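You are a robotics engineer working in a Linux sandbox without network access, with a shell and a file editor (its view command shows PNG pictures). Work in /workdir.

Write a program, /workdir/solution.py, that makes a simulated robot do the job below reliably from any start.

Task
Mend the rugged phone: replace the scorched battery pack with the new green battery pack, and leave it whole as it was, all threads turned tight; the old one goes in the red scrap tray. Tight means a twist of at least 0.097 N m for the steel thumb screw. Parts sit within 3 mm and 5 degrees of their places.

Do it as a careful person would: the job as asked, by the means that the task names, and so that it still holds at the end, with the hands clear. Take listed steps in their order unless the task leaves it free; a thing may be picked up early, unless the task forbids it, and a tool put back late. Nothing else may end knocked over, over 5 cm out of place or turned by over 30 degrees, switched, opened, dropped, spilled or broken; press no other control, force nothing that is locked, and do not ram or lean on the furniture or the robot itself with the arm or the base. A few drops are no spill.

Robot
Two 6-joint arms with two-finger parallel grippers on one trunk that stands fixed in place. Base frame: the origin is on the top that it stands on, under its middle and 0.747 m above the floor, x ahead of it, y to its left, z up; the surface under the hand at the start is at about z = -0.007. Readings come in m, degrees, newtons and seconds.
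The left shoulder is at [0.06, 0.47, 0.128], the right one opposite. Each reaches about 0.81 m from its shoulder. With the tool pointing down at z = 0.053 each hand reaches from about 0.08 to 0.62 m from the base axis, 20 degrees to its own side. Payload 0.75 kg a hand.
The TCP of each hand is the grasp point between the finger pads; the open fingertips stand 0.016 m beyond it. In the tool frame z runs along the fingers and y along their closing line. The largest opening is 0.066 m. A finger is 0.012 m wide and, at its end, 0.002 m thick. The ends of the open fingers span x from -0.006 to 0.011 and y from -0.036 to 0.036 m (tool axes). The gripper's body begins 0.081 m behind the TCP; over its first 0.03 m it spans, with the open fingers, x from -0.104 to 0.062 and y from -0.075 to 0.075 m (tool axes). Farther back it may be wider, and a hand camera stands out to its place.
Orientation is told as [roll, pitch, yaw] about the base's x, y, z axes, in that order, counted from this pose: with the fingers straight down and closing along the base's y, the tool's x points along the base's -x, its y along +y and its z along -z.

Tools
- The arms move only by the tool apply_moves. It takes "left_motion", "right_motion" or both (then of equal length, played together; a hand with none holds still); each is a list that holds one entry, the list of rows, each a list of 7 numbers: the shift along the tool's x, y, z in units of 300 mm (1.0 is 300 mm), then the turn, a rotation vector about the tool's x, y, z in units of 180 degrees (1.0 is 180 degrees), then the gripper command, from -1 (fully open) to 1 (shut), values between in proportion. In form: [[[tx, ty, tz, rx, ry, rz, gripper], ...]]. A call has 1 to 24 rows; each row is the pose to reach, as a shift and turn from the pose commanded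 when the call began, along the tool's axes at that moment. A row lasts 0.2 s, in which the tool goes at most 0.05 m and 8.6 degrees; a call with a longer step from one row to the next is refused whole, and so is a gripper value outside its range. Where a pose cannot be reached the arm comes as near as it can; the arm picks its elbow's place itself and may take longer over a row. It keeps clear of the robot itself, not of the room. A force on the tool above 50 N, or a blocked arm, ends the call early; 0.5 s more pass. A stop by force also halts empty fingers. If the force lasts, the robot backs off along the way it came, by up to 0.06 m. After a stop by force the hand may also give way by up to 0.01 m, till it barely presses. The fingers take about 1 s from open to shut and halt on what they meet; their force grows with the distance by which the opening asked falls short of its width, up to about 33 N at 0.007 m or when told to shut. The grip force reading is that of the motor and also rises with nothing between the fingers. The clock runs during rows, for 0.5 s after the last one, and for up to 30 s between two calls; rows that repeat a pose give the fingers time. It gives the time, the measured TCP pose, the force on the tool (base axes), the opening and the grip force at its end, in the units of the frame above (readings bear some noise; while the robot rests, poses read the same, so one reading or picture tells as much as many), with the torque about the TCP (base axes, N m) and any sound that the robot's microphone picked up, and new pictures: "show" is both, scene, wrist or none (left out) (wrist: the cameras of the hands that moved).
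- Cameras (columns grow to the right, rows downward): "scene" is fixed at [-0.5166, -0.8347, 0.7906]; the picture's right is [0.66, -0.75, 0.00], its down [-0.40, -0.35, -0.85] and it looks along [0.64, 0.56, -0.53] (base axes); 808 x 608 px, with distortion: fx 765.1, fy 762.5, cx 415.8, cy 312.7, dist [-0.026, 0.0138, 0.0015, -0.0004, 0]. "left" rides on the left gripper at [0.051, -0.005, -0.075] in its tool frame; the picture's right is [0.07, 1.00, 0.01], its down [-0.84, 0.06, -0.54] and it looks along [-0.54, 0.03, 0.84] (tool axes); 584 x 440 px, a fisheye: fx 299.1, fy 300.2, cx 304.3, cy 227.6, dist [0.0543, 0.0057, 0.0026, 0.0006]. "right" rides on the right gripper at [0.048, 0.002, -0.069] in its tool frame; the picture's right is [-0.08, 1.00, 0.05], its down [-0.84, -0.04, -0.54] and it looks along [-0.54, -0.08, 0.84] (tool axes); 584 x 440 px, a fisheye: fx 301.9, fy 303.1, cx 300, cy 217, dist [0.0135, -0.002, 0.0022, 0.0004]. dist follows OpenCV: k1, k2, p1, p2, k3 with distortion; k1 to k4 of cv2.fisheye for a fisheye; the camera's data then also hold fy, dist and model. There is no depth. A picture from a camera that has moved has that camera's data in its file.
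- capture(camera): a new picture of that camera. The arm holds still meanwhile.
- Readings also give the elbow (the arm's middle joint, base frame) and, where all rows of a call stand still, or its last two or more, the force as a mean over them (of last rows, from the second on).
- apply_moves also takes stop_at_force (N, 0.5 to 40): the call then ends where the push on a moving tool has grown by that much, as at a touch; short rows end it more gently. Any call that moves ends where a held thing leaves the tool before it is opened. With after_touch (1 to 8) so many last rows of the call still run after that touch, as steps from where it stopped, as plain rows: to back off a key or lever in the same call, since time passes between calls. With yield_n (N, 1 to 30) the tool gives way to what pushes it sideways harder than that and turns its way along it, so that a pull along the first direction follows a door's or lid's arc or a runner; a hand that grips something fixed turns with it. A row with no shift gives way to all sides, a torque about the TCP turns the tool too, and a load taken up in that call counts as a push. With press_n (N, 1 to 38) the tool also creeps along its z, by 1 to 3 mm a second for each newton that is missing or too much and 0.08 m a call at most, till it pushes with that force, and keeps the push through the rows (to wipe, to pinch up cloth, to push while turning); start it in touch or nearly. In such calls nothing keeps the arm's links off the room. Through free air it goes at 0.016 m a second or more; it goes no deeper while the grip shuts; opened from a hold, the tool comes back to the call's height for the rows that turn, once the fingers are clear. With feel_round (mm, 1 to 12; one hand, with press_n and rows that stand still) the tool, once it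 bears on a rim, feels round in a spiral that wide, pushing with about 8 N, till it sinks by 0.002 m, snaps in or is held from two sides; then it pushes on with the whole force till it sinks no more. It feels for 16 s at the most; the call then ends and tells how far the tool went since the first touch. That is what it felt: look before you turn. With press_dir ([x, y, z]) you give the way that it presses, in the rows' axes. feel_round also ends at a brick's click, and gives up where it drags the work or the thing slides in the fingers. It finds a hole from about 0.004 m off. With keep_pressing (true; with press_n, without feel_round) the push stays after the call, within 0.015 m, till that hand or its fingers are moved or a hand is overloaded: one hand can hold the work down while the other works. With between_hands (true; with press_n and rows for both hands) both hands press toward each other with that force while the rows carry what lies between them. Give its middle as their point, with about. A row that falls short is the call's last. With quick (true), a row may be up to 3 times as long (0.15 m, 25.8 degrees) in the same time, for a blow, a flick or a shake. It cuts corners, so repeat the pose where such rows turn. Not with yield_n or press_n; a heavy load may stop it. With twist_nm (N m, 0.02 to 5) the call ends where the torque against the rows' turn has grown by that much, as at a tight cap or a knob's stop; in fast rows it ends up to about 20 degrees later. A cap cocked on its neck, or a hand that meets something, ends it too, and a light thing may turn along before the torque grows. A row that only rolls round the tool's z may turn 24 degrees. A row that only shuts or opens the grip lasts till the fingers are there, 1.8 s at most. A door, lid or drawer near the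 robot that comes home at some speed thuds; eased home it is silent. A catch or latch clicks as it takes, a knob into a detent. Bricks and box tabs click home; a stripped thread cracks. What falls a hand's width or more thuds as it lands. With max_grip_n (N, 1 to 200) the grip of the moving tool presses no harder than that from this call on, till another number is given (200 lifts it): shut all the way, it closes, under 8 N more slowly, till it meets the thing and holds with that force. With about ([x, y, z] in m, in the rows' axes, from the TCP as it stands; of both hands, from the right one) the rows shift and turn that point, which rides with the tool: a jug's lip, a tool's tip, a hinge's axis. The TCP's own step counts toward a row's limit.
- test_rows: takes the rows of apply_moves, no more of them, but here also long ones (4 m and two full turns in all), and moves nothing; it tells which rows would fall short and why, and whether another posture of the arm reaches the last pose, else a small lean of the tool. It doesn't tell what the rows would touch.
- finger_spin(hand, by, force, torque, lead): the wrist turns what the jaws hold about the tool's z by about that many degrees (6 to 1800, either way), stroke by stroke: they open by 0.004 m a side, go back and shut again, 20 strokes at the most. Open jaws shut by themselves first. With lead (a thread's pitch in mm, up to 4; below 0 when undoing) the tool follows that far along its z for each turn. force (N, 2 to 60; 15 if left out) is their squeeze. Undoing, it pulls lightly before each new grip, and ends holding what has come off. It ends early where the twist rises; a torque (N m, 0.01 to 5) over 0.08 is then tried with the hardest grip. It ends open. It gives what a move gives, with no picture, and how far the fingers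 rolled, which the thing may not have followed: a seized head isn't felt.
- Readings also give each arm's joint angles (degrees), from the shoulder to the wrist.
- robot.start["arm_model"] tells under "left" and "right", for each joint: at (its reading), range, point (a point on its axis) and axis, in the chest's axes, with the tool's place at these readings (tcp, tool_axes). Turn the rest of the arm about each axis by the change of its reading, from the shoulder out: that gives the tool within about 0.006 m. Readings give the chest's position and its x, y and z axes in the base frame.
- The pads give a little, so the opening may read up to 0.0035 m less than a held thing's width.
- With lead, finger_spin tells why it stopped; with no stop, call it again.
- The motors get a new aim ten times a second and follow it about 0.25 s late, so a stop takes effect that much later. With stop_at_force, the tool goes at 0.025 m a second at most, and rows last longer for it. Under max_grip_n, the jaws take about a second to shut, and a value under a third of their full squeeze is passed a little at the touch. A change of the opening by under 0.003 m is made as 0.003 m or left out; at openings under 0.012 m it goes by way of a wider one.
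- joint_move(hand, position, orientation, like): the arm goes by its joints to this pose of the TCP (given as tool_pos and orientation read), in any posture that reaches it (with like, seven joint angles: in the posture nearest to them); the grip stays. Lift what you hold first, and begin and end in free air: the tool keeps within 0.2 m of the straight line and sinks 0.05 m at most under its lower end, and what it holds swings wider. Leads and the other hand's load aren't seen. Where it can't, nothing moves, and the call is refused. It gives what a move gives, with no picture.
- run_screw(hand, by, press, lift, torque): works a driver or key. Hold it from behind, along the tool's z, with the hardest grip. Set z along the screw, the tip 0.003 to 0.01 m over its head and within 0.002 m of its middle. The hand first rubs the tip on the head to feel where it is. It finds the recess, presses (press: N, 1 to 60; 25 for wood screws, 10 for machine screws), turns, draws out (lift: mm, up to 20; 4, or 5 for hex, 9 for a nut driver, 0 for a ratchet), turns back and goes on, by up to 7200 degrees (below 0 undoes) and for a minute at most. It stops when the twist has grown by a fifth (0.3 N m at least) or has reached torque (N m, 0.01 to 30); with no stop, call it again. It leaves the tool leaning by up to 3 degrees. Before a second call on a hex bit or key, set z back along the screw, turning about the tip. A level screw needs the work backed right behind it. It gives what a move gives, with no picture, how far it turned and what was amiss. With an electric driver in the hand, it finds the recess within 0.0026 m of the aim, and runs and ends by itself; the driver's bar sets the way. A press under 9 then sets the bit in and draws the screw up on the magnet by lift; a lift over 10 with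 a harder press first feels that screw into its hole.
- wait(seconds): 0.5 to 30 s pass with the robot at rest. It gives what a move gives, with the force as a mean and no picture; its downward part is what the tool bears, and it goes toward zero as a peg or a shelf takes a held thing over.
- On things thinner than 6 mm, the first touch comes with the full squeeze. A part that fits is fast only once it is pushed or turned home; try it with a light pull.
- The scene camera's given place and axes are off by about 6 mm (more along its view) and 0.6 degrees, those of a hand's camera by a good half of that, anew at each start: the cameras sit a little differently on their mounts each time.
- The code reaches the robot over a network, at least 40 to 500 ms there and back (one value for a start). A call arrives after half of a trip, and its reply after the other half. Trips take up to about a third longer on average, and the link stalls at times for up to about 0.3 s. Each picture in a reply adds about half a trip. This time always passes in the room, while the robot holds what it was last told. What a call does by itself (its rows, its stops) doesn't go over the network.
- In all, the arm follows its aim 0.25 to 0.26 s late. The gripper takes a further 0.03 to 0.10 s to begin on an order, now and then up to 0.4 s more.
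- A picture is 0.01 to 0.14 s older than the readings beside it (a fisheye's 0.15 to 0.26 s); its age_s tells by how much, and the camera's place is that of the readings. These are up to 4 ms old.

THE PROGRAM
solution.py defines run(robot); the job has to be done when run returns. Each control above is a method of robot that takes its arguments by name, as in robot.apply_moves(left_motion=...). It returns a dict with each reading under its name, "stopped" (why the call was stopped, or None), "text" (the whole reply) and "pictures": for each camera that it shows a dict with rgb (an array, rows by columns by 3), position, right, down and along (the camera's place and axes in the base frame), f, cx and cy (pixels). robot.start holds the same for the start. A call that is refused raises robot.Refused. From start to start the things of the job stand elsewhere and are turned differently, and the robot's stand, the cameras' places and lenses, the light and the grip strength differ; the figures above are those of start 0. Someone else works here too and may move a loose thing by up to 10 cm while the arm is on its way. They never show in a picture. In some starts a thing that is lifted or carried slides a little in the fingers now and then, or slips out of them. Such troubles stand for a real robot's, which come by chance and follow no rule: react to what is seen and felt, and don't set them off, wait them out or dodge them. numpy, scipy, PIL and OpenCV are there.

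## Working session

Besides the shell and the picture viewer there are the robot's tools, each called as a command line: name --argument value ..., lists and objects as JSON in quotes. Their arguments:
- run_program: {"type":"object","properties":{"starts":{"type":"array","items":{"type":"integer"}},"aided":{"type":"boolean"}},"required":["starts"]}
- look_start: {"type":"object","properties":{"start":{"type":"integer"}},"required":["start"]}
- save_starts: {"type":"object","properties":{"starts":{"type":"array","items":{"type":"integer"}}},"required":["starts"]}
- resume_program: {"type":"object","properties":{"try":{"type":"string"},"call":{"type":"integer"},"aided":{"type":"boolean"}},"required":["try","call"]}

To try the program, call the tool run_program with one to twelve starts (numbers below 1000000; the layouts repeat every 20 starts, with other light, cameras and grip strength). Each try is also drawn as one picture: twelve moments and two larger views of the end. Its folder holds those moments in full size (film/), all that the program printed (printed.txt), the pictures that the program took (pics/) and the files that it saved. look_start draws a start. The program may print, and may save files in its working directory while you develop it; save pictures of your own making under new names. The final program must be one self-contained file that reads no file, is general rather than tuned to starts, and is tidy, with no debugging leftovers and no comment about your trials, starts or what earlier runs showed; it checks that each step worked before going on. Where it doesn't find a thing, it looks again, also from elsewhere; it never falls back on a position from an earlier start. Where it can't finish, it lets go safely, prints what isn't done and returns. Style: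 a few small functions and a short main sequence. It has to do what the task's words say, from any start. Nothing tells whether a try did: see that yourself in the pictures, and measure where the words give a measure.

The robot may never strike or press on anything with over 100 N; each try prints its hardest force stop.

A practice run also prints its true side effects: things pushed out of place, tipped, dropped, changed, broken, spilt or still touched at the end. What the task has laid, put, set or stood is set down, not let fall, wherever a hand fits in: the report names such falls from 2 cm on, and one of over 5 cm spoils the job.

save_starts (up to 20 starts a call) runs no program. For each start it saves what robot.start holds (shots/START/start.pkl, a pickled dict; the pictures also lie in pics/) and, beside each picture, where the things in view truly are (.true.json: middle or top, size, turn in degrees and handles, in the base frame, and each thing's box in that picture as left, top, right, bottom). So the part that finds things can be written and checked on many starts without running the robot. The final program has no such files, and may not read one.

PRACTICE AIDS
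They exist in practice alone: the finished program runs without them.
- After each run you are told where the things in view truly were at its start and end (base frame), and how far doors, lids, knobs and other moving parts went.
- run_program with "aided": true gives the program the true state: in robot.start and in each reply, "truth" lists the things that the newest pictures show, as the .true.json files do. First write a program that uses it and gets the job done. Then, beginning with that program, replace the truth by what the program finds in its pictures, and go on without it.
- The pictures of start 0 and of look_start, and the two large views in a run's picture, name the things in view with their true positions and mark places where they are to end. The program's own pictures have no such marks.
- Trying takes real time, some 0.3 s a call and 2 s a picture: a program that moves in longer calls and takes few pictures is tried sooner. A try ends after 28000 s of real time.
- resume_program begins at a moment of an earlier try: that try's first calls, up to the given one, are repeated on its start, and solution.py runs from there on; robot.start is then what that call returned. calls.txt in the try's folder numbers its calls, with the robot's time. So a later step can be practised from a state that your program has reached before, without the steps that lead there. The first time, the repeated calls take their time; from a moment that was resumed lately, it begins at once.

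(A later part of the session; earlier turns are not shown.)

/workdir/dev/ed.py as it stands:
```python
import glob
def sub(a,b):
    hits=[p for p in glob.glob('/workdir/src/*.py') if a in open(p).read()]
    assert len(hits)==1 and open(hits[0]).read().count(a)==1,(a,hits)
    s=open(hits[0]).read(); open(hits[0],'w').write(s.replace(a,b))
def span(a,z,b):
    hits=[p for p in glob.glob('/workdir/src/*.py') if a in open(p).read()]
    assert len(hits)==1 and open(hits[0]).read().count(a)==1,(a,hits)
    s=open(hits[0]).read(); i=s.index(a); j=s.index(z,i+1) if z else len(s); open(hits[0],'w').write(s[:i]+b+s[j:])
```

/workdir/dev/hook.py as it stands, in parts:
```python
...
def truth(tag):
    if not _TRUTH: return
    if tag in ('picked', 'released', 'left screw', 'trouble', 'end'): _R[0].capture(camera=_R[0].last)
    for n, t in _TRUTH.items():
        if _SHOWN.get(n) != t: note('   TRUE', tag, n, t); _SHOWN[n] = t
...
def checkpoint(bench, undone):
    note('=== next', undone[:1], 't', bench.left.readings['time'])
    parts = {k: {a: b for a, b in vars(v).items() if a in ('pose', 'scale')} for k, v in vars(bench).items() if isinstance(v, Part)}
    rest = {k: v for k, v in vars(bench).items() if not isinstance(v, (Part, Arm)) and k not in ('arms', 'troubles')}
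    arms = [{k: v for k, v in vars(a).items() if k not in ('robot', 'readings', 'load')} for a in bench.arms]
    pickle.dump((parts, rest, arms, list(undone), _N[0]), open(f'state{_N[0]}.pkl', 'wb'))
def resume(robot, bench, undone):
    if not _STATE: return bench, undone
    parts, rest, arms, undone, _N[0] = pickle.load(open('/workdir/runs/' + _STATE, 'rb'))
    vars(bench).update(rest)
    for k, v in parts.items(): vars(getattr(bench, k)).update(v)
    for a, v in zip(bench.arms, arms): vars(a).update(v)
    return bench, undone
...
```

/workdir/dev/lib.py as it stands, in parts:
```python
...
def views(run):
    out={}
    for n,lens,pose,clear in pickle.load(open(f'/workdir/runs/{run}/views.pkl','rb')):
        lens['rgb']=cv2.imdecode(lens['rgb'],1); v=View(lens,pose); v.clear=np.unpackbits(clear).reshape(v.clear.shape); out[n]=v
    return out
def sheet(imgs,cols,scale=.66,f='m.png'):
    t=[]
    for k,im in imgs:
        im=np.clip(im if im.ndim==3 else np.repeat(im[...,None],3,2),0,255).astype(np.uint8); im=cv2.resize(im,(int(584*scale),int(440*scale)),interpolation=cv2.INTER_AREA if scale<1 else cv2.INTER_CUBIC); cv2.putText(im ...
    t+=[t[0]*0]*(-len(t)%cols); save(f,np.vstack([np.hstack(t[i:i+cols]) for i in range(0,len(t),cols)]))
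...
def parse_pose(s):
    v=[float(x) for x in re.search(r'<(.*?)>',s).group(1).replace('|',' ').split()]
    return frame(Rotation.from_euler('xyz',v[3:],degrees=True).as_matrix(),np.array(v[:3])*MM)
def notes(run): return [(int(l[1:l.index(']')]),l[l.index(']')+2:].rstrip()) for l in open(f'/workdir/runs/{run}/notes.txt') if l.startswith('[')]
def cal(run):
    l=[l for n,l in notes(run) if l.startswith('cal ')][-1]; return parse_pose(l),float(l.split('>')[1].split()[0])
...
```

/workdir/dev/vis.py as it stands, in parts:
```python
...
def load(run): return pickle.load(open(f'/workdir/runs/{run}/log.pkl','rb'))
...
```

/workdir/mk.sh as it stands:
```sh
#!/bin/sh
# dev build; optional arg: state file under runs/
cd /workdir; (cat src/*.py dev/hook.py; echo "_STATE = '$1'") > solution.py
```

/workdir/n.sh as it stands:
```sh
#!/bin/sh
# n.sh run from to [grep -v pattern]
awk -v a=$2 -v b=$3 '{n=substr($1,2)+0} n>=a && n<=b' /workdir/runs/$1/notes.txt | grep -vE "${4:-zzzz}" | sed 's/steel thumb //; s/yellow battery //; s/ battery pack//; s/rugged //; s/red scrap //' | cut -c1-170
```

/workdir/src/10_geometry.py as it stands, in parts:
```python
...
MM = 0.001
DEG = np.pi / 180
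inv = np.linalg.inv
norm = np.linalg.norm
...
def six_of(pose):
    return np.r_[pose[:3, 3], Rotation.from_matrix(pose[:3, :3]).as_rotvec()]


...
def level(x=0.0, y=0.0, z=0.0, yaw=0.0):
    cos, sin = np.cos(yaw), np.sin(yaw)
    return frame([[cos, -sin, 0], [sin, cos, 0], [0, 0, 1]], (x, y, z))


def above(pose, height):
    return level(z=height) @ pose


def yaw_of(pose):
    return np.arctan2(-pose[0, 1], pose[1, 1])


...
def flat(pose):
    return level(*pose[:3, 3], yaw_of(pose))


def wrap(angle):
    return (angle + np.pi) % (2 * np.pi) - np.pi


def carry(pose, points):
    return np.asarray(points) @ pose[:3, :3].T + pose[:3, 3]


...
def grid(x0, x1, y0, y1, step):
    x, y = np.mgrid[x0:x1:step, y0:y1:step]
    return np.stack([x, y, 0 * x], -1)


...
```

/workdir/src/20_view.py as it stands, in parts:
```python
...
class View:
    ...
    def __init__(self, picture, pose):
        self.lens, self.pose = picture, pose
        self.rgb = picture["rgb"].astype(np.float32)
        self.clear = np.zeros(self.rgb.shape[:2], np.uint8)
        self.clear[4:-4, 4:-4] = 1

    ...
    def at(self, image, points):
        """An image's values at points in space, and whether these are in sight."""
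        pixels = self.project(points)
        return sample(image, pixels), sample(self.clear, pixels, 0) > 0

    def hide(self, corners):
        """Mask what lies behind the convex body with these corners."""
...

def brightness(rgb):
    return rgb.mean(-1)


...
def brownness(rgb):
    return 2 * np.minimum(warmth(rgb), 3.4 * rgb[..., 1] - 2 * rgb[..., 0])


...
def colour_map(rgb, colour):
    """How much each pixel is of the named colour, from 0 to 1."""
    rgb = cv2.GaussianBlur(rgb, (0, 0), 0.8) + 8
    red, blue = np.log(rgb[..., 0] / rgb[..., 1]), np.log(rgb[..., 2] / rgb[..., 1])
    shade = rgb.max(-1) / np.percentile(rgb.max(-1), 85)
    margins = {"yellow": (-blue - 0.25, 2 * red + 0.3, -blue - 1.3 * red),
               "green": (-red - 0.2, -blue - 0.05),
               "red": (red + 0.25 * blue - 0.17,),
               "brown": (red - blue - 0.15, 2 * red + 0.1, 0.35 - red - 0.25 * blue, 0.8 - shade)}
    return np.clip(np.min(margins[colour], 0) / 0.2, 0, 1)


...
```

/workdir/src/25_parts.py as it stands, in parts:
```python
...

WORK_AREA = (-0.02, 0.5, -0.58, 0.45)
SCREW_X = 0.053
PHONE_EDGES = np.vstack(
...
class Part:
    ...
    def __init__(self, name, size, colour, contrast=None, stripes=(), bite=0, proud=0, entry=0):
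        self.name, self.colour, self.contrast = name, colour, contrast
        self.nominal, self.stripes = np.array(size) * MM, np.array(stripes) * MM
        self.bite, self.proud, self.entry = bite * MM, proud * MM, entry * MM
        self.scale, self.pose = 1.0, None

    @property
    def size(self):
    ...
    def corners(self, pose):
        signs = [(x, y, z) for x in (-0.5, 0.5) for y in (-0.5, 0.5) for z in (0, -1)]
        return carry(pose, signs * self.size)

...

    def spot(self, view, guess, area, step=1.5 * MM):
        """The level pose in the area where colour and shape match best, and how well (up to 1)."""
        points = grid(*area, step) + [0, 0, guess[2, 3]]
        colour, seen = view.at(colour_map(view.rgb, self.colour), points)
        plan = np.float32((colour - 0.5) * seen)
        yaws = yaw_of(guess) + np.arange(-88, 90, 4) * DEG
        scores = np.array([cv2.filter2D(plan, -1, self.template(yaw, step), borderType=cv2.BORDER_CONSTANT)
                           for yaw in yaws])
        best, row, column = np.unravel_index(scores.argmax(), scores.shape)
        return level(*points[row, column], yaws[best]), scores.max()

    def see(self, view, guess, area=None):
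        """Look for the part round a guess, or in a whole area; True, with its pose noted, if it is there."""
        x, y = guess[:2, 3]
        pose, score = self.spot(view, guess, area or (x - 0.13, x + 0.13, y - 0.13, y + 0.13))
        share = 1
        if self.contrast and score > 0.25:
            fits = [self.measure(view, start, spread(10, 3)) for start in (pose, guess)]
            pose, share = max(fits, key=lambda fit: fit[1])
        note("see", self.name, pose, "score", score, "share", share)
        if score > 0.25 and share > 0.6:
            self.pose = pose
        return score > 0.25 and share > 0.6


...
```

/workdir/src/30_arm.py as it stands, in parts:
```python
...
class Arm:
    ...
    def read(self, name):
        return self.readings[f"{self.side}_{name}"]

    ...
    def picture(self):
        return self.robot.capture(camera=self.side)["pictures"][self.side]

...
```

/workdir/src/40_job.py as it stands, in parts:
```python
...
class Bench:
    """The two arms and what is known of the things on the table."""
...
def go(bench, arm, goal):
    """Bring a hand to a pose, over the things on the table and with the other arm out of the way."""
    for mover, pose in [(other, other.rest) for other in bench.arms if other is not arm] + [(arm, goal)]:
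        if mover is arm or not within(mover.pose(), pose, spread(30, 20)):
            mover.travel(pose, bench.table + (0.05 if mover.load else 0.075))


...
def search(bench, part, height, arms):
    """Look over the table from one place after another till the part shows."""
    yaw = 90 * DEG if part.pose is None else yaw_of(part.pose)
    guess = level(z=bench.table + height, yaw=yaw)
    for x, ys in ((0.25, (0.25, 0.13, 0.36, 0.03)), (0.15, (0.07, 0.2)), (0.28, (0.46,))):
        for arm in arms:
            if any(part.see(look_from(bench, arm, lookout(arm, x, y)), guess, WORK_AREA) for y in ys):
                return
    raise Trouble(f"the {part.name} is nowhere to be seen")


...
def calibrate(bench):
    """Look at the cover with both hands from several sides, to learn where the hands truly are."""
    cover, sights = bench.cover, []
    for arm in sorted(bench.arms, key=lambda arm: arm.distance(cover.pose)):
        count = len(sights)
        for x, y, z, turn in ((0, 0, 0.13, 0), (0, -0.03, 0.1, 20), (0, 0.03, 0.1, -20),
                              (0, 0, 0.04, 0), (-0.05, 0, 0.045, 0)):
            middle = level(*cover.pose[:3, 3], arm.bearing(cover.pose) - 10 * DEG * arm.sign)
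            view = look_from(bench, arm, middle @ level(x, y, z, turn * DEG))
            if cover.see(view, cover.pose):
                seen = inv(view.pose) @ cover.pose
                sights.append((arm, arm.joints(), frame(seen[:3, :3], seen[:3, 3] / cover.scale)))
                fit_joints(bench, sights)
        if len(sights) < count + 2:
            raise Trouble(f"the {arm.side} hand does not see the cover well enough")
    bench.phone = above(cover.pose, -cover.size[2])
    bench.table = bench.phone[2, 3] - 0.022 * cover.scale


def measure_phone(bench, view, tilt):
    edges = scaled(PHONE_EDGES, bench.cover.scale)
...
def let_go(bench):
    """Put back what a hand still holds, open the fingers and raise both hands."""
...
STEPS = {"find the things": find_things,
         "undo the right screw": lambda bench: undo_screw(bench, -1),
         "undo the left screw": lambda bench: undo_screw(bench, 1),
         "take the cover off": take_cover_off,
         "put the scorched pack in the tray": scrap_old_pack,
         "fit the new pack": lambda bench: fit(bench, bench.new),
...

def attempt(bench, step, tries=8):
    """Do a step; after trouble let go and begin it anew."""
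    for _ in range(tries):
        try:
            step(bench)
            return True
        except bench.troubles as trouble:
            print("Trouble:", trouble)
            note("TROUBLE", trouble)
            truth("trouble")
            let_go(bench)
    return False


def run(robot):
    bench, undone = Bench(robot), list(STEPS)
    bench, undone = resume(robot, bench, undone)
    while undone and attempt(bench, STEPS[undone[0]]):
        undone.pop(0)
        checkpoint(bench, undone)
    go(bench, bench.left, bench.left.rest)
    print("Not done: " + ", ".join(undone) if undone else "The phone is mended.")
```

View /workdir/pics/m.png

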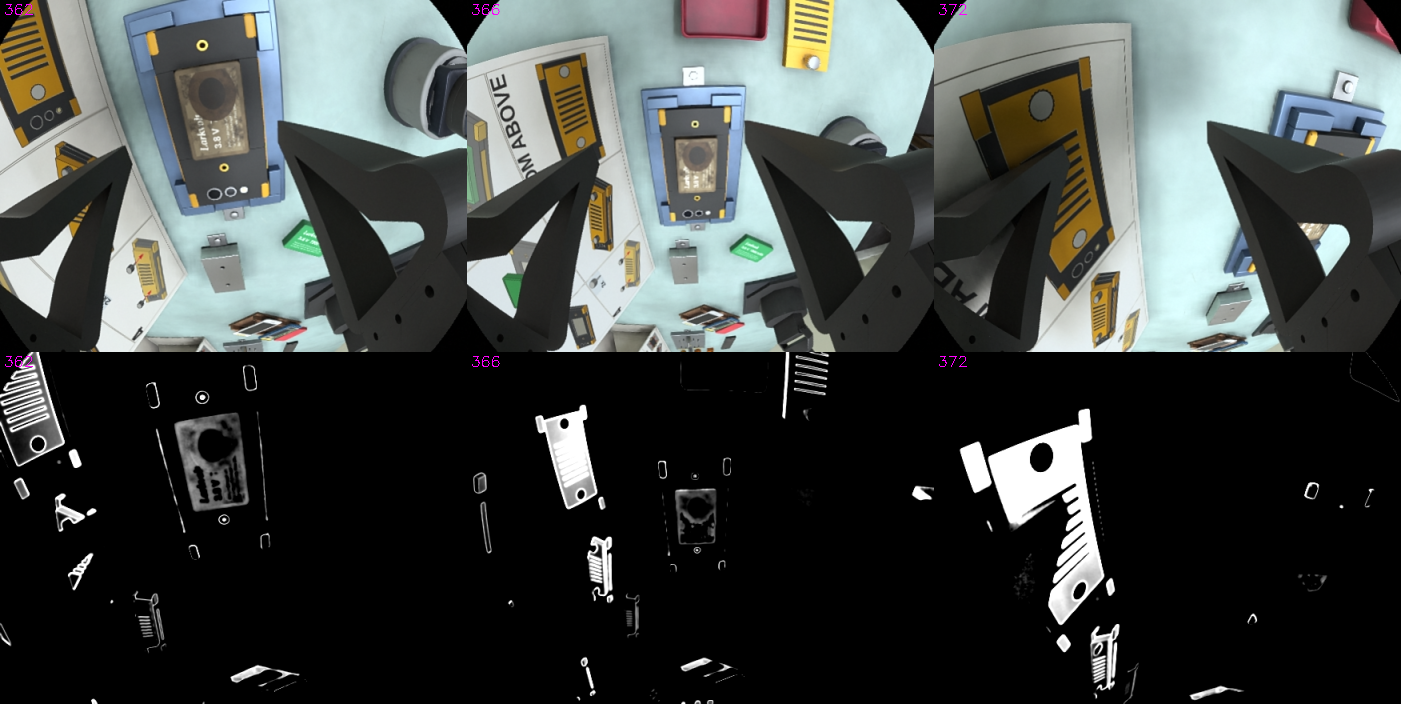

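```bash
cd /workdir && cat > dev/c.py <<'E'
exec(open('dev/lib.py').read())
import os, json
np.set_printoptions(precision=2,floatmode='fixed',sign=' ')
def ch(v,pts):
    c=np.array([v.at(v.rgb[...,k],pts)[0].mean() for k in range(3)]); return np.log(c[[0,2]]/c[1])
for run in sorted(os.path.basename(r) for r in glob.glob('runs/022_*')+glob.glob('runs/018_*')):
    V=views(run); cov,scale=cal(run)
    n=[n for n,l in notes(run) if l.startswith('see scorched')][0]; v=V[n]
    fing=v.rgb[(v.clear==0)&(v.rgb.max(-1)<90)&(v.rgb.min(-1)>15)].mean(0); f=np.log(fing[[0,2]]/fing[1])
    pack=ch(v,carry(cov,grid(-.03,.03,-.018,.018,.001)*scale-[0,0,.003]))
    back=ch(v,carry(cov,grid(-.066,-.044,.01,.025,.001)*scale-[0,0,.011]))
    tab=ch(v,carry(cov,grid(-.05,.0,.09,.12,.002)*scale-[0,0,.033]))
    print(run[4:].ljust(8),'fing',f,'back',back,'pack',pack,'p-f',pack-f,'p-b',pack-back,'t-f',tab-f)
for s in range(20):
    T={t['name']:t for f in glob.glob(f'shots/{s}/pics/*.true.json') for t in (lambda j: j if isinstance(j,list) else j['things'])(json.load(open(f))) if 'centre' in t}
    c=T['yellow battery cover']; P=inv(level(*c['centre'],(c['yaw']+90)*DEG))
    print(s,[(k[:7],np.round(carry(P,T[k]['centre'])[:2]*1000).astype(int).tolist()) for k in ('new green battery pack','leaflet','red scrap tray') if k in T], T['leaflet']['yaw']-c['yaw'] if 'leaflet' in T else '',end='; ' if s%2==0 else '\n')
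print(T['leaflet'])
E
python dev/c.py
```

```text
start0   fing [ 0.10 -0.20] back [ 0.09 -0.12] pack [ 0.19 -0.25] p-f [ 0.08 -0.06] p-b [ 0.09 -0.13] t-f [-0.09  0.03]
start13  fing [ 0.12 -0.19] back [ 0.14 -0.07] pack [ 0.22 -0.34] p-f [ 0.10 -0.14] p-b [ 0.08 -0.26] t-f [-0.09  0.08]
start2   fing [ 0.03 -0.16] back [ 0.04 -0.08] pack [ 0.15 -0.29] p-f [ 0.12 -0.12] p-b [ 0.11 -0.21] t-f [-0.08  0.04]
start3   fing [ 0.13 -0.13] back [ 0.10 -0.05] pack [ 0.24 -0.22] p-f [ 0.11 -0.09] p-b [ 0.14 -0.17] t-f [-0.10  0.06]
start8   fing [-0.01 -0.19] back [-0.01 -0.08] pack [ 0.14 -0.28] p-f [ 0.15 -0.10] p-b [ 0.14 -0.20] t-f [-0.09  0.06]
start9   fing [-0.00 -0.16] back [ 0.00 -0.06] pack [ 0.10 -0.21] p-f [ 0.11 -0.05] p-b [ 0.10 -0.15] t-f [-0.09  0.06]
start10  fing [-0.03 -0.05] back [-0.04  0.03] pack [ 0.06 -0.11] p-f [ 0.09 -0.07] p-b [ 0.09 -0.14] t-f [-0.11  0.05]
start11  fing [ 0.09 -0.21] back [ 0.07 -0.11] pack [ 0.20 -0.22] p-f [ 0.11 -0.01] p-b [ 0.13 -0.11] t-f [-0.09  0.09]
start4   fing [-0.02 -0.03] back [-0.01  0.03] pack [ 0.08 -0.13] p-f [ 0.10 -0.10] p-b [ 0.09 -0.16] t-f [-0.06  0.06]
start5   fing [ 0.03 -0.23] back [ 0.03 -0.12] pack [ 0.15 -0.30] p-f [ 0.13 -0.08] p-b [ 0.13 -0.18] t-f [-0.10  0.06]
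start6   fing [-0.05 -0.17] back [-0.03 -0.08] pack [ 0.06 -0.21] p-f [ 0.11 -0.04] p-b [ 0.09 -0.13] t-f [-0.07  0.05]
start7   fing [ 0.09 -0.23] back [ 0.07 -0.13] pack [ 0.19 -0.29] p-f [ 0.10 -0.06] p-b [ 0.12 -0.15] t-f [-0.11  0.10]
start8   fing [-0.01 -0.19] back [-0.01 -0.09] pack [ 0.14 -0.28] p-f [ 0.15 -0.10] p-b [ 0.15 -0.19] t-f [-0.09  0.07]
start9   fing [-0.00 -0.16] back [ 0.01 -0.06] pack [ 0.10 -0.21] p-f [ 0.10 -0.05] p-b [ 0.09 -0.15] t-f [-0.09  0.06]
0 [('new gre', [-46, 174]), ('leaflet', [166, -82]), ('red scr', [-19, -240])] -3.0; 1 [('new gre', [-79, 213]), ('leaflet', [255, 863]), ('red scr', [-29, -233])] 0.0
2 [('new gre', [-148, 128]), ('leaflet', [231, -63]), ('red scr', [-8, -221])] 2.0; 3 [('new gre', [59, 149]), ('leaflet', [236, 81]), ('red scr', [-35, -230])] -1.0
4 [('new gre', [-164, 260]), ('leaflet', [242, 72]), ('red scr', [-34, -231])] 1.0; 5 [('new gre', [-71, 202]), ('leaflet', [204, 137]), ('red scr', [-11, -229])] 6.0
6 [('new gre', [-173, 251]), ('leaflet', [215, -81]), ('red scr', [-30, -240])] 7.0; 7 [('new gre', [-100, 230]), ('leaflet', [203, -77]), ('red scr', [1, -211])] 7.0
8 [('new gre', [-30, 219]), ('leaflet', [231, 75]), ('red scr', [-14, -228])] -1.0; 9 [('new gre', [-120, 127]), ('leaflet', [203, 128]), ('red scr', [-3, -217])] 10.0
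10 [('new gre', [-108, 218]), ('leaflet', [195, 46]), ('red scr', [-36, -223])] 0.0; 11 [('new gre', [-210, 255]), ('leaflet', [214, 47]), ('red scr', [-14, -235])] 2.0
12 [('new gre', [-187, 149]), ('leaflet', [200, 23]), ('red scr', [-36, -245])] 11.0; 13 [('new gre', [-130, 50]), ('leaflet', [177, 137]), ('red scr', [-19, -238])] 6.0
14 [('new gre', [-82, 148]), ('leaflet', [195, 113]), ('red scr', [-4, -223])] 2.0; 15 [('new gre', [-234, 38]), ('leaflet', [217, 21]), ('red scr', [-13, -236])] 5.0
16 [('new gre', [-95, -27]), ('leaflet', [205, 77]), ('red scr', [-31, -231])] -5.0; 17 [('new gre', [-96, 257]), ('leaflet', [173, 5]), ('red scr', [-7, -228])] 2.0
18 [('new gre', [-105, 98]), ('leaflet', [187, 77]), ('red scr', [-31, -231])] 1.0; 19 [('new gre', [-98, 270]), ('leaflet', [202, 58]), ('red scr', [-28, -232])] -6.0
{'name': 'leaflet', 'centre': [0.458, 0.075, 0.125], 'size': [0.426, 0.195, 0.269], 'yaw': -94.0, 'tilt': 0, 'foot_top_z': [-0.01, 0.259], 'box': [-23, 53, 385, 483]}
```

save_starts --starts '[100,101,102,103,104,105,106,107,108,109,110,111,112,113,114,115,116,117,118,119]'

```text
shots/100: start.pkl, pics/000_scene.true.json, pics/000_right.true.json, pics/000_left.true.json
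shots/101: start.pkl, pics/000_scene.true.json, pics/000_right.true.json, pics/000_left.true.json
shots/102: start.pkl, pics/000_scene.true.json, pics/000_right.true.json, pics/000_left.true.json
shots/103: start.pkl, pics/000_scene.true.json, pics/000_right.true.json, pics/000_left.true.json
shots/104: start.pkl, pics/000_scene.true.json, pics/000_right.true.json, pics/000_left.true.json
shots/105: start.pkl, pics/000_scene.true.json, pics/000_right.true.json, pics/000_left.true.json
shots/106: start.pkl, pics/000_scene.true.json, pics/000_right.true.json, pics/000_left.true.json
shots/107: start.pkl, pics/000_scene.true.json, pics/000_right.true.json, pics/000_left.true.json
shots/108: start.pkl, pics/000_scene.true.json, pics/000_right.true.json, pics/000_left.true.json
shots/109: start.pkl, pics/000_scene.true.json, pics/000_right.true.json, pics/000_left.true.json
shots/110: start.pkl, pics/000_scene.true.json, pics/000_right.true.json, pics/000_left.true.json
shots/111: start.pkl, pics/000_scene.true.json, pics/000_right.true.json, pics/000_left.true.json
shots/112: start.pkl, pics/000_scene.true.json, pics/000_right.true.json, pics/000_left.true.json
shots/113: start.pkl, pics/000_scene.true.json, pics/000_right.true.json, pics/000_left.true.json
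shots/114: start.pkl, pics/000_scene.true.json, pics/000_right.true.json, pics/000_left.true.json
shots/115: start.pkl, pics/000_scene.true.json, pics/000_right.true.json, pics/000_left.true.json
shots/116: start.pkl, pics/000_scene.true.json, pics/000_right.true.json, pics/000_left.true.json
shots/117: start.pkl, pics/000_scene.true.json, pics/000_right.true.json, pics/000_left.true.json
shots/118: start.pkl, pics/000_scene.true.json, pics/000_right.true.json, pics/000_left.true.json
shots/119: start.pkl, pics/000_scene.true.json, pics/000_right.true.json, pics/000_left.true.json
```

```bash
cd /workdir && ls shots | tr '\n' ' '; cat > dev/lay.py <<'E'
exec(open('dev/lib.py').read())
import os, json
for s in sorted(int(x) for x in os.listdir('shots')):
    if s<int(sys.argv[1]): continue
    T={t['name']:t for f in glob.glob(f'shots/{s}/pics/*.true.json') for t in (lambda j: j if isinstance(j,list) else j['things'])(json.load(open(f))) if 'centre' in t}
    c=T.get('yellow battery cover'); p=T.get('new green battery pack')
    print(s,c and (c['centre'],c['yaw']),p and (p['centre'],p['yaw'],p['tilt'],p['size'][1]))
E
python dev/lay.py 20
```

```text
0 1 10 100 101 102 103 104 105 106 107 108 109 11 110 111 112 113 114 115 116 117 118 119 12 13 14 15 16 17 18 19 2 3 4 5 6 7 8 9 100 ([0.327, -0.174, 0.02], -95.0) ([0.296, 0.003, -0.001], -43.0, 0, 0.047)
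101 ([0.286, -0.124, 0.025], -91.0) ([0.211, 0.09, 0.003], -54.0, 0, 0.049)
102 ([0.367, -0.034, 0.028], -94.0) ([0.228, 0.104, 0.006], 67.0, 0, 0.05)
103 ([0.301, -0.12, 0.024], -93.0) ([0.368, 0.026, 0.003], 19.0, 0, 0.047)
104 ([0.332, -0.151, 0.023], -91.0) ([0.173, 0.112, 0.003], 85.0, 0, 0.045)
105 ([0.371, -0.096, 0.019], -87.0) ([0.29, 0.102, -0.002], -100.0, 0, 0.047)
106 ([0.299, -0.01, 0.027], -84.0) ([0.101, 0.222, 0.005], 63.0, 0, 0.051)
107 ([0.339, -0.025, 0.027], -93.0) ([0.251, 0.21, 0.006], -147.0, 0, 0.048)
108 ([0.298, 0.057, 0.022], -83.0) ([0.242, 0.271, 0.002], 103.0, 0, 0.046)
109 ([0.358, 0.06, 0.023], -83.0) ([0.223, 0.171, 0.003], 99.0, 0, 0.045)
110 ([0.241, -0.019, 0.02], -96.0) ([0.156, 0.209, -0.003], 137.0, 0, 0.052)
111 ([0.243, -0.006, 0.027], -95.0) ([0.056, 0.266, 0.005], -137.0, 0, 0.049)
112 ([0.328, 0.062, 0.021], -93.0) ([0.149, 0.221, -0.001], 134.0, 0, 0.05)
113 ([0.346, -0.101, 0.019], -96.0) ([0.222, -0.038, -0.003], -156.0, 0, 0.049)
114 ([0.337, -0.033, 0.022], -92.0) ([0.26, 0.118, 0.002], -14.0, 0, 0.046)
115 ([0.362, 0.046, 0.023], -96.0) ([0.133, 0.108, 0.002], 122.0, 0, 0.045)
116 ([0.323, -0.151, 0.026], -93.0) ([0.227, -0.173, 0.005], 105.0, 0, 0.046)
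117 ([0.24, 0.003, 0.02], -89.0) ([0.14, 0.258, 0.0], 109.0, 0, 0.045)
118 ([0.258, -0.087, 0.022], -93.0) ([0.158, 0.016, 0.0], 128.0, 0, 0.049)
119 ([0.258, 0.01, 0.02], -88.0) ([0.151, 0.276, -0.003], -132.0, 0, 0.051)
```

```bash
cd /workdir && cat > dev/c.py <<'E'
exec(open('dev/lib.py').read())
import os, json, collections
np.set_printoptions(precision=2,floatmode='fixed',sign=' ')
B=Bench(_Rb); P={p.name:p for p in (B.cover,B.new,B.old,B.tray)}
D=collections.defaultdict(list)
for run in sorted(os.path.basename(r) for r in glob.glob('runs/022_*')+glob.glob('runs/018_*')):
    V=views(run); cov,scale=cal(run)
    for n,l in notes(run):
        if not l.startswith('see ') or n not in V: continue
        name=l[4:l.index('<')].strip(); sc,sh=float(l.split()[-3]),float(l.split()[-1])
        if sc<.26 or sh<.8 or (run=='022_start10' and n>361): continue
        v=V[n]; pose=parse_pose(l); part=P[name]
        L=np.log(cv2.GaussianBlur(v.rgb,(0,0),.8)+8); C=L[...,[0,2]]-L[...,1:2]
        pale=(abs(C).max(-1)<.35)&(v.rgb.max(-1)<250)&(v.rgb.min(-1)>60)
        med=np.median(C[pale],0); D['cast'].append(np.r_[med,0,0,0,0]); C=C-med
        def add(k,pts):
            r,seen=v.at(C[...,0],pts); b,_=v.at(C[...,1],pts)
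            if seen.sum()>30: D[k].append(np.r_[np.percentile(r[seen],[20,80]),np.percentile(b[seen],[20,80]),np.percentile((r-b)[seen],[20,80])])
        h=part.nominal*scale*.42
        add(name,carry(pose,grid(-h[0],h[0],-h[1],h[1],.002)))
        if name=='scorched pack' and norm((pose-cov)[:3,3])<.008:
            add('back',carry(cov,grid(-.066,-.044,.01,.025,.001)*scale-[0,0,.011]))
            add('holder',carry(cov,grid(-.05,.05,.05,.054,.001)*scale-[0,0,.028]))
            add('table',carry(cov,grid(-.05,.0,.09,.12,.002)*scale-[0,0,.033]))
for k,a in D.items():
    print(k,len(a))
    for q in (2,50,98): print('   ',q,np.percentile(a,q,axis=0))
E
python dev/c.py
```

```text
cast 1121
    2 [-0.13 -0.16  0.00  0.00  0.00  0.00]
    50 [-0.08 -0.11  0.00  0.00  0.00  0.00]
    98 [ 0.02  0.03  0.00  0.00  0.00  0.00]
cover 639
    2 [ 0.17  0.25 -2.20 -0.79  0.43  1.03]
    50 [ 0.23  0.33 -1.17 -0.42  0.67  1.52]
    98 [ 0.32  0.47 -0.68 -0.21  1.04  2.54]
new pack 290
    2 [-0.94 -0.53 -0.65 -0.42 -0.42 -0.19]
    50 [-0.78 -0.42 -0.56 -0.34 -0.25 -0.06]
    98 [-0.51 -0.29 -0.33 -0.21 -0.11  0.00]
scrap tray 56
    2 [ 0.18  0.28 -0.33 -0.16  0.28  0.45]
    50 [ 0.53  0.75 -0.16 -0.08  0.50  0.79]
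    98 [ 1.01  1.16  0.22  0.26  0.83  1.27]
scorched pack 136
    2 [ 0.14  0.19 -0.33 -0.16  0.21  0.35]
    50 [ 0.18  0.26 -0.21 -0.08  0.28  0.45]
    98 [ 0.20  0.29 -0.13 -0.03  0.35  0.59]
back 75
    2 [ 0.05  0.06 -0.10  0.01  0.02  0.03]
    50 [ 0.09  0.11  0.02  0.04  0.06  0.08]
    98 [ 0.11  0.21  0.04  0.07  0.10  0.31]
holder 75
    2 [-0.21 -0.19  0.10  0.12 -0.44 -0.42]
    50 [-0.13 -0.12  0.18  0.19 -0.35 -0.32]
    98 [-0.06 -0.05  0.34  0.35 -0.21 -0.17]
table 75
    2 [-0.00  0.00 -0.02 -0.00 -0.01 -0.00]
    50 [ 0.00  0.01  0.00  0.01 -0.00  0.01]
    98 [ 0.01  0.02  0.01  0.01  0.01  0.03]
```

```bash
cd /workdir && python - <<'E'
exec(open('/workdir/dev/ed.py').read())
sub('''        self.rgb = picture["rgb"].astype(np.float32)
''','''        self.rgb = balanced(picture["rgb"].astype(np.float32))
''')
sub('''def brightness(rgb):''','''def balanced(rgb):
    """The picture without its colour cast: the pale table comes out grey."""
    pixels = cv2.resize(rgb, None, fx=0.25, fy=0.25, interpolation=cv2.INTER_AREA).reshape(-1, 3)
    low, high = pixels.min(1), pixels.max(1)
    pale = pixels[(low > 60) & (high < 250) & (high < 1.45 * low)]
    return rgb / np.median(pale / pale[:, 1:2], 0) if len(pale) else rgb


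def brightness(rgb):''')
sub('3.4 * rgb[..., 1]','3.7 * rgb[..., 1]')
span('    margins = {"yellow"','    return np.clip(np.min(margins','''    margins = {"yellow": (-blue - 0.2, 2 * red + 0.1, 0.2 - blue - 1.3 * red),
               "green": (-red - 0.12, -blue),
               "red": (red + 0.25 * blue - 0.26,),
               "brown": (red - blue - 0.11, 2 * red - 0.05, blue + 0.6, 0.45 - red - 0.25 * blue, 0.9 - shade)}
''')
E
cat > dev/reg.py <<'E'
exec(open('dev/lib.py').read())
import os, collections
np.set_printoptions(precision=2,floatmode='fixed',sign=' ')
B=Bench(_Rb); P={p.name:p for p in (B.cover,B.new,B.old,B.tray)}
D=collections.defaultdict(list); last=[None]
def note(*a): last[0]=a
rng=np.random.default_rng(0)
for run in sorted(os.path.basename(r) for k in sys.argv[1].split(',') for r in glob.glob(f'runs/{k}_*')):
    V=views(run); cov,scale=cal(run); B.cover.scale=B.new.scale=B.old.scale=scale
    for n,l in notes(run):
        if not l.startswith('see ') or n not in V: continue
        name=l[4:l.index('<')].strip(); sc,sh=float(l.split()[-3]),float(l.split()[-1])
        pose=parse_pose(l)
        if run=='022_start10' and n>361:
            if n not in (362,366,408): continue
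            pose=above(cov,-.003)
        elif sc<.26 or sh<.6: continue
        if name in('cover','new pack') and rng.random()>.25: continue
        part=P[name]; v=V[n]
        ok=part.see(v,flat(pose)@level(.008,-.008,0,.1)); a=last[0]
        e=six_of(inv(pose)@a[2]); e[5]=wrap(2*e[5])/2
        v.hide(part.corners(pose)); x,y=pose[:2,3]
        fp,fs=part.spot(v,pose,(x-.13,x+.13,y-.13,y+.13))
        D[name].append((a[4],a[6],sc,sh,norm(e[:2])/MM,fs))
        if not ok or norm(e[:2])>3*MM: print(run,n,name,np.array(D[name][-1]))
for k,a in D.items():
    print(k,len(a),'score share oldscore oldshare err false')
    for q in (0,5,50,95,100): print('   ',q,np.percentile(a,q,axis=0))
E
time python dev/reg.py 018,022
```

```text
018_start2 20 cover [  0.52   0.99   0.38   0.77  12.37   0.14]
018_start9 16 cover [ 0.32  0.97  0.33  0.85  5.55  0.17]
018_start9 454 scorched pack [ 0.59  0.74  0.52  0.84  3.41  0.23]
022_start10 408 scorched pack [ 0.48  0.97  0.27  0.96  3.94  0.28]
022_start8 14 cover [ 0.39  0.59  0.43  0.65  3.00  0.20]
cover 144 score share oldscore oldshare err false
    0 [ 0.32  0.59  0.33  0.65  0.00  0.14]
    5 [ 0.44  0.95  0.43  0.94  0.01  0.16]
    50 [ 0.63  0.98  0.64  0.98  0.05  0.22]
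    95 [ 0.72  0.99  0.73  0.99  0.62  0.27]
    100 [  0.76   0.99   0.77   0.99  12.37   0.30]
new pack 72 score share oldscore oldshare err false
    0 [ 0.68  0.78  0.67  0.79  0.01  0.27]
    5 [ 0.70  0.80  0.69  0.81  0.02  0.28]
    50 [ 0.73  1.00  0.72  1.00  0.05  0.30]
    95 [ 0.86  1.00  0.86  1.00  1.79  0.37]
    100 [ 0.88  1.00  0.89  1.00  2.13  0.40]
scrap tray 56 score share oldscore oldshare err false
    0 [ 0.29  1.00  0.28  1.00  0.11  0.21]
    5 [ 0.38  1.00  0.36  1.00  0.11  0.23]
    50 [ 0.68  1.00  0.67  1.00  0.98  0.31]
    95 [ 0.94  1.00  0.93  1.00  1.98  0.35]
    100 [ 0.95  1.00  0.94  1.00  2.19  0.36]
scorched pack 145 score share oldscore oldshare err false
    0 [ 0.38  0.72  0.24  0.73  0.00  0.23]
    5 [ 0.61  0.77  0.44  0.81  0.02  0.25]
    50 [ 0.72  0.98  0.63  0.98  0.10  0.33]
    95 [ 0.82  1.00  0.79  1.00  1.53  0.38]
    100 [ 0.83  1.00  0.83  1.00  3.94  0.41]
real	2m37.860s
user	2m36.683s
sys	0m1.223s
```

```bash
cd /workdir && python - <<'E'
exec(open('/workdir/dev/ed.py').read())
sub('''WORK_AREA = (-0.02, 0.5, -0.58, 0.45)
''','')
sub('''        self.scale, self.pose = 1.0, None
''','''        self.scale, self.pose = 1.0, None
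        self.farthest = 0.48  # how far ahead it may lie
''')
span('    def spot(self, view, guess, area','        yaws = yaw_of(guess)','''    def spot(self, view, guess, radius, step=1.5 * MM):
        """The level pose round a guess where colour and shape match best, and how well (up to 1)."""
        x, y, z = guess[:3, 3]
        x0, x1 = np.clip([x - radius, x + radius], -0.02, self.farthest)
        y0, y1 = np.clip([y - radius, y + radius], -0.58, 0.45)
        points = grid(x0, x1 + step, y0, y1 + step, step) + [0, 0, z]
        colour, seen = view.at(colour_map(view.rgb, self.colour), points)
        plan = np.float32(np.where(seen, colour, 0.3))
''')
span('    def see(self, view, guess, area=None):','        share = 1','''    def see(self, view, guess, radius=0.13):
        """Look for the part round a guess; True, with its pose noted, if it is there."""
        pose, score = self.spot(view, guess, radius)
''')
sub('guess, WORK_AREA)','guess, radius=1)')
sub('''    bench.table = bench.phone[2, 3] - 0.022 * cover.scale
''','''    bench.table = bench.phone[2, 3] - 0.022 * cover.scale
    for part in (cover, bench.new, bench.old, bench.tray):  # the leaflet behind shows their likenesses
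        part.farthest = bench.phone[0, 3] + 0.11
''')
E
sed -i 's/part.spot(v,pose,(x-.13,x+.13,y-.13,y+.13))/part.spot(v,pose,.13)/; s/if not ok or norm/if not ok or a[4]<.36 or norm/' dev/reg.py; python dev/reg.py 018,022
```

```text
018_start13 260 scrap tray [ 0.29  1.00  0.37  1.00  0.98  0.18]
018_start2 20 cover [  0.54   0.99   0.38   0.77  12.37   0.13]
018_start2 305 scrap tray [ 0.30  1.00  0.40  1.00  1.40  0.18]
018_start3 293 scrap tray [ 0.34  1.00  0.43  1.00  2.18  0.18]
018_start8 327 scrap tray [ 0.32  1.00  0.38  1.00  0.98  0.18]
018_start9 16 cover [ 0.33  0.97  0.33  0.85  5.55  0.14]
018_start9 454 scorched pack [ 0.64  0.74  0.52  0.84  3.41  0.18]
018_start9 491 scrap tray [ 0.35  1.00  0.41  1.00  1.41  0.16]
022_start10 408 scorched pack [ 0.48  0.97  0.27  0.96  3.94  0.17]
022_start11 435 scrap tray [ 0.27  1.00  0.35  1.00  0.98  0.19]
022_start4 40 scrap tray [ 0.25  1.00  0.28  1.00  1.46  0.18]
022_start4 518 scrap tray [ 0.33  1.00  0.39  1.00  1.09  0.18]
022_start5 338 scrap tray [ 0.33  1.00  0.42  1.00  0.98  0.17]
022_start6 314 scrap tray [ 0.28  1.00  0.39  1.00  0.82  0.17]
022_start7 332 scrap tray [ 0.28  1.00  0.34  1.00  1.92  0.19]
022_start8 14 cover [ 0.39  0.59  0.43  0.65  3.00  0.15]
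022_start8 385 scrap tray [ 0.33  1.00  0.40  1.00  0.98  0.18]
022_start9 363 scrap tray [ 0.35  1.00  0.40  1.00  1.41  0.15]
cover 144 score share oldscore oldshare err false
    0 [ 0.33  0.59  0.33  0.65  0.00  0.11]
    5 [ 0.43  0.95  0.43  0.94  0.01  0.12]
    50 [ 0.65  0.98  0.64  0.98  0.05  0.14]
    95 [ 0.73  0.99  0.73  0.99  0.62  0.22]
    100 [  0.76   0.99   0.77   0.99  12.37   0.25]
new pack 72 score share oldscore oldshare err false
    0 [ 0.73  0.78  0.67  0.79  0.01  0.18]
    5 [ 0.74  0.80  0.69  0.81  0.02  0.18]
    50 [ 0.77  1.00  0.72  1.00  0.05  0.19]
    95 [ 0.86  1.00  0.86  1.00  1.79  0.23]
    100 [ 0.88  1.00  0.89  1.00  2.13  0.24]
scrap tray 56 score share oldscore oldshare err false
    0 [ 0.25  1.00  0.28  1.00  0.11  0.14]
    5 [ 0.28  1.00  0.36  1.00  0.11  0.16]
    50 [ 0.70  1.00  0.67  1.00  0.98  0.19]
    95 [ 0.94  1.00  0.93  1.00  1.98  0.21]
    100 [ 0.95  1.00  0.94  1.00  2.19  0.22]
scorched pack 145 score share oldscore oldshare err false
    0 [ 0.38  0.72  0.24  0.73  0.00  0.17]
    5 [ 0.61  0.77  0.44  0.81  0.02  0.18]
    50 [ 0.74  0.98  0.63  0.98  0.10  0.20]
    95 [ 0.82  1.00  0.79  1.00  1.53  0.23]
    100 [ 0.84  1.00  0.83  1.00  3.94  0.24]
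```

```bash
cd /workdir && python - <<'E'
exec(open('dev/lib.py').read())
L=[views(r)[n] for r,n in (('022_start4',40),('022_start11',435),('022_start6',314),('022_start6',328))if n in views(r)]
sheet([(k,v.rgb) for k,v in enumerate(L)]+[(k,255*np.where(v.clear,colour_map(v.rgb,'red'),.3)) for k,v in enumerate(L)],len(L),.6)
E
./n.sh 022_start6 288 331 'lower|TRUE|hold'
```

```text
[288] === next ['put the scorched pack in the tray'] t 591.6
[291] see scrap tray <295.5 -255.5 25.4|0.0 0.0 110.0> score 0.9032 share 1
[293] see scorched pack <299.3 -14.9 30.0|-0.3 0.3 95.6> score 0.5008 share 1
[293] scrapped? <224.8 -85.8 4.6|-0.3 0.3 -14.4>
[297] see scorched pack <299.3 -14.5 29.5|-0.4 0.0 95.5> score 0.6706 share 0.9911
[299] see scorched pack <299.3 -14.4 29.5|-0.0 -0.1 95.5> score 0.7032 share 1
[303] see scorched pack <299.2 -14.4 29.4|-0.1 -0.3 95.5> score 0.6791 share 0.9821
[303] grasp <-1.0 -0.2 -0.4|0.1 -0.0 -0.1>
[305] see scorched pack <299.0 -14.7 29.3|-0.1 -0.2 95.9> score 0.5982 share 0.978
[309] see scorched pack <299.2 -16.3 37.9|-0.4 -1.1 95.6> score 0.6084 share 0.7609
[309] lift 0.008009 [0.06 0.05]
[314] see scorched pack <300.8 -273.7 60.4|-0.6 -2.7 110.5> score 0.4574 share 0.8462
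[314] see scrap tray <294.5 -255.0 25.4|0.0 0.0 110.0> score 0.3912 share 1
[317] see scorched pack <295.3 -254.5 51.7|-0.6 0.6 110.1> score 0.5093 share 0.9341
[329] see scrap tray <295.0 -254.5 25.4|0.0 0.0 110.0> score 0.5852 share 1
[331] see scorched pack <294.8 -254.4 20.0|0.6 2.3 109.7> score 0.4452 share 0.7946
[331] scrapped? <0.2 0.1 -5.5|0.6 2.3 -0.3>
[331] === next ['fit the new pack'] t 646.3
```

View /workdir/pics/m.png

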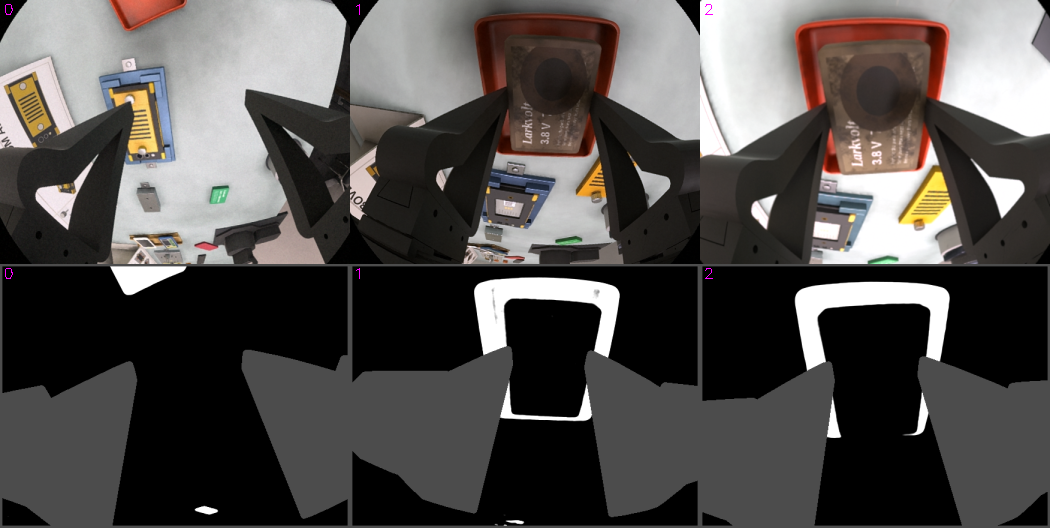

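```bash
cd /workdir && grep -h TROUBLE runs/0{0,1,2}*/notes.txt | sed 's/^\[[0-9]*\] TROUBLE //; s/stopped in row [0-9]* //; s/; the comm.*//' | sort | uniq -c | sort -rn | head -20; python - <<'E'
exec(open('/workdir/dev/ed.py').read())
span('def attempt(bench, step, tries=8):',None,'''def attempt(bench, step, tries=8):
    """Do a step; after trouble let go and begin it anew."""
    for count in range(tries):
        try:
            if count:
                let_go(bench)
            step(bench)
            return True
        except bench.troubles as trouble:
            print("Trouble:", trouble)
            note("TROUBLE", trouble)
            truth("trouble")
    return False


def withdraw(bench):
    let_go(bench)
    go(bench, bench.left, bench.left.rest)


def run(robot):
    bench, undone = Bench(robot), list(STEPS)
    bench, undone = resume(robot, bench, undone)
    while undone and attempt(bench, STEPS[undone[0]]):
        undone.pop(0)
        checkpoint(bench, undone)
    attempt(bench, withdraw, 3)
    print("Not done: " + ", ".join(undone) if undone else "The phone is mended.")
''')
E
./mk.sh
```

```text
      9 the phone is not in its place
      9 the new pack does not sit right
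      9 (right hand): the held thing left the tool
      7 the fingers did not get round the screw
      7 (left hand): the held thing left the tool
      5 the scorched pack cannot be made out
      5 the fingers did not get round the new pack
      5 the fingers did not get hold of the screw
      2 the phone still hung on the cover
      2 the new pack does not go into its seat
      2 (right hand): the arm was blocked (hand on something outside)
      1 the scorched pack has moved
      1 the fingers did not get round the cover
      1 the cover does not sit right
      1 a screw does not sit in its hole
      1 (right hand): the arm was blocked
      1 (left hand): the force on the tool passed its limit at 50 N (the readings are from after the stop)
```

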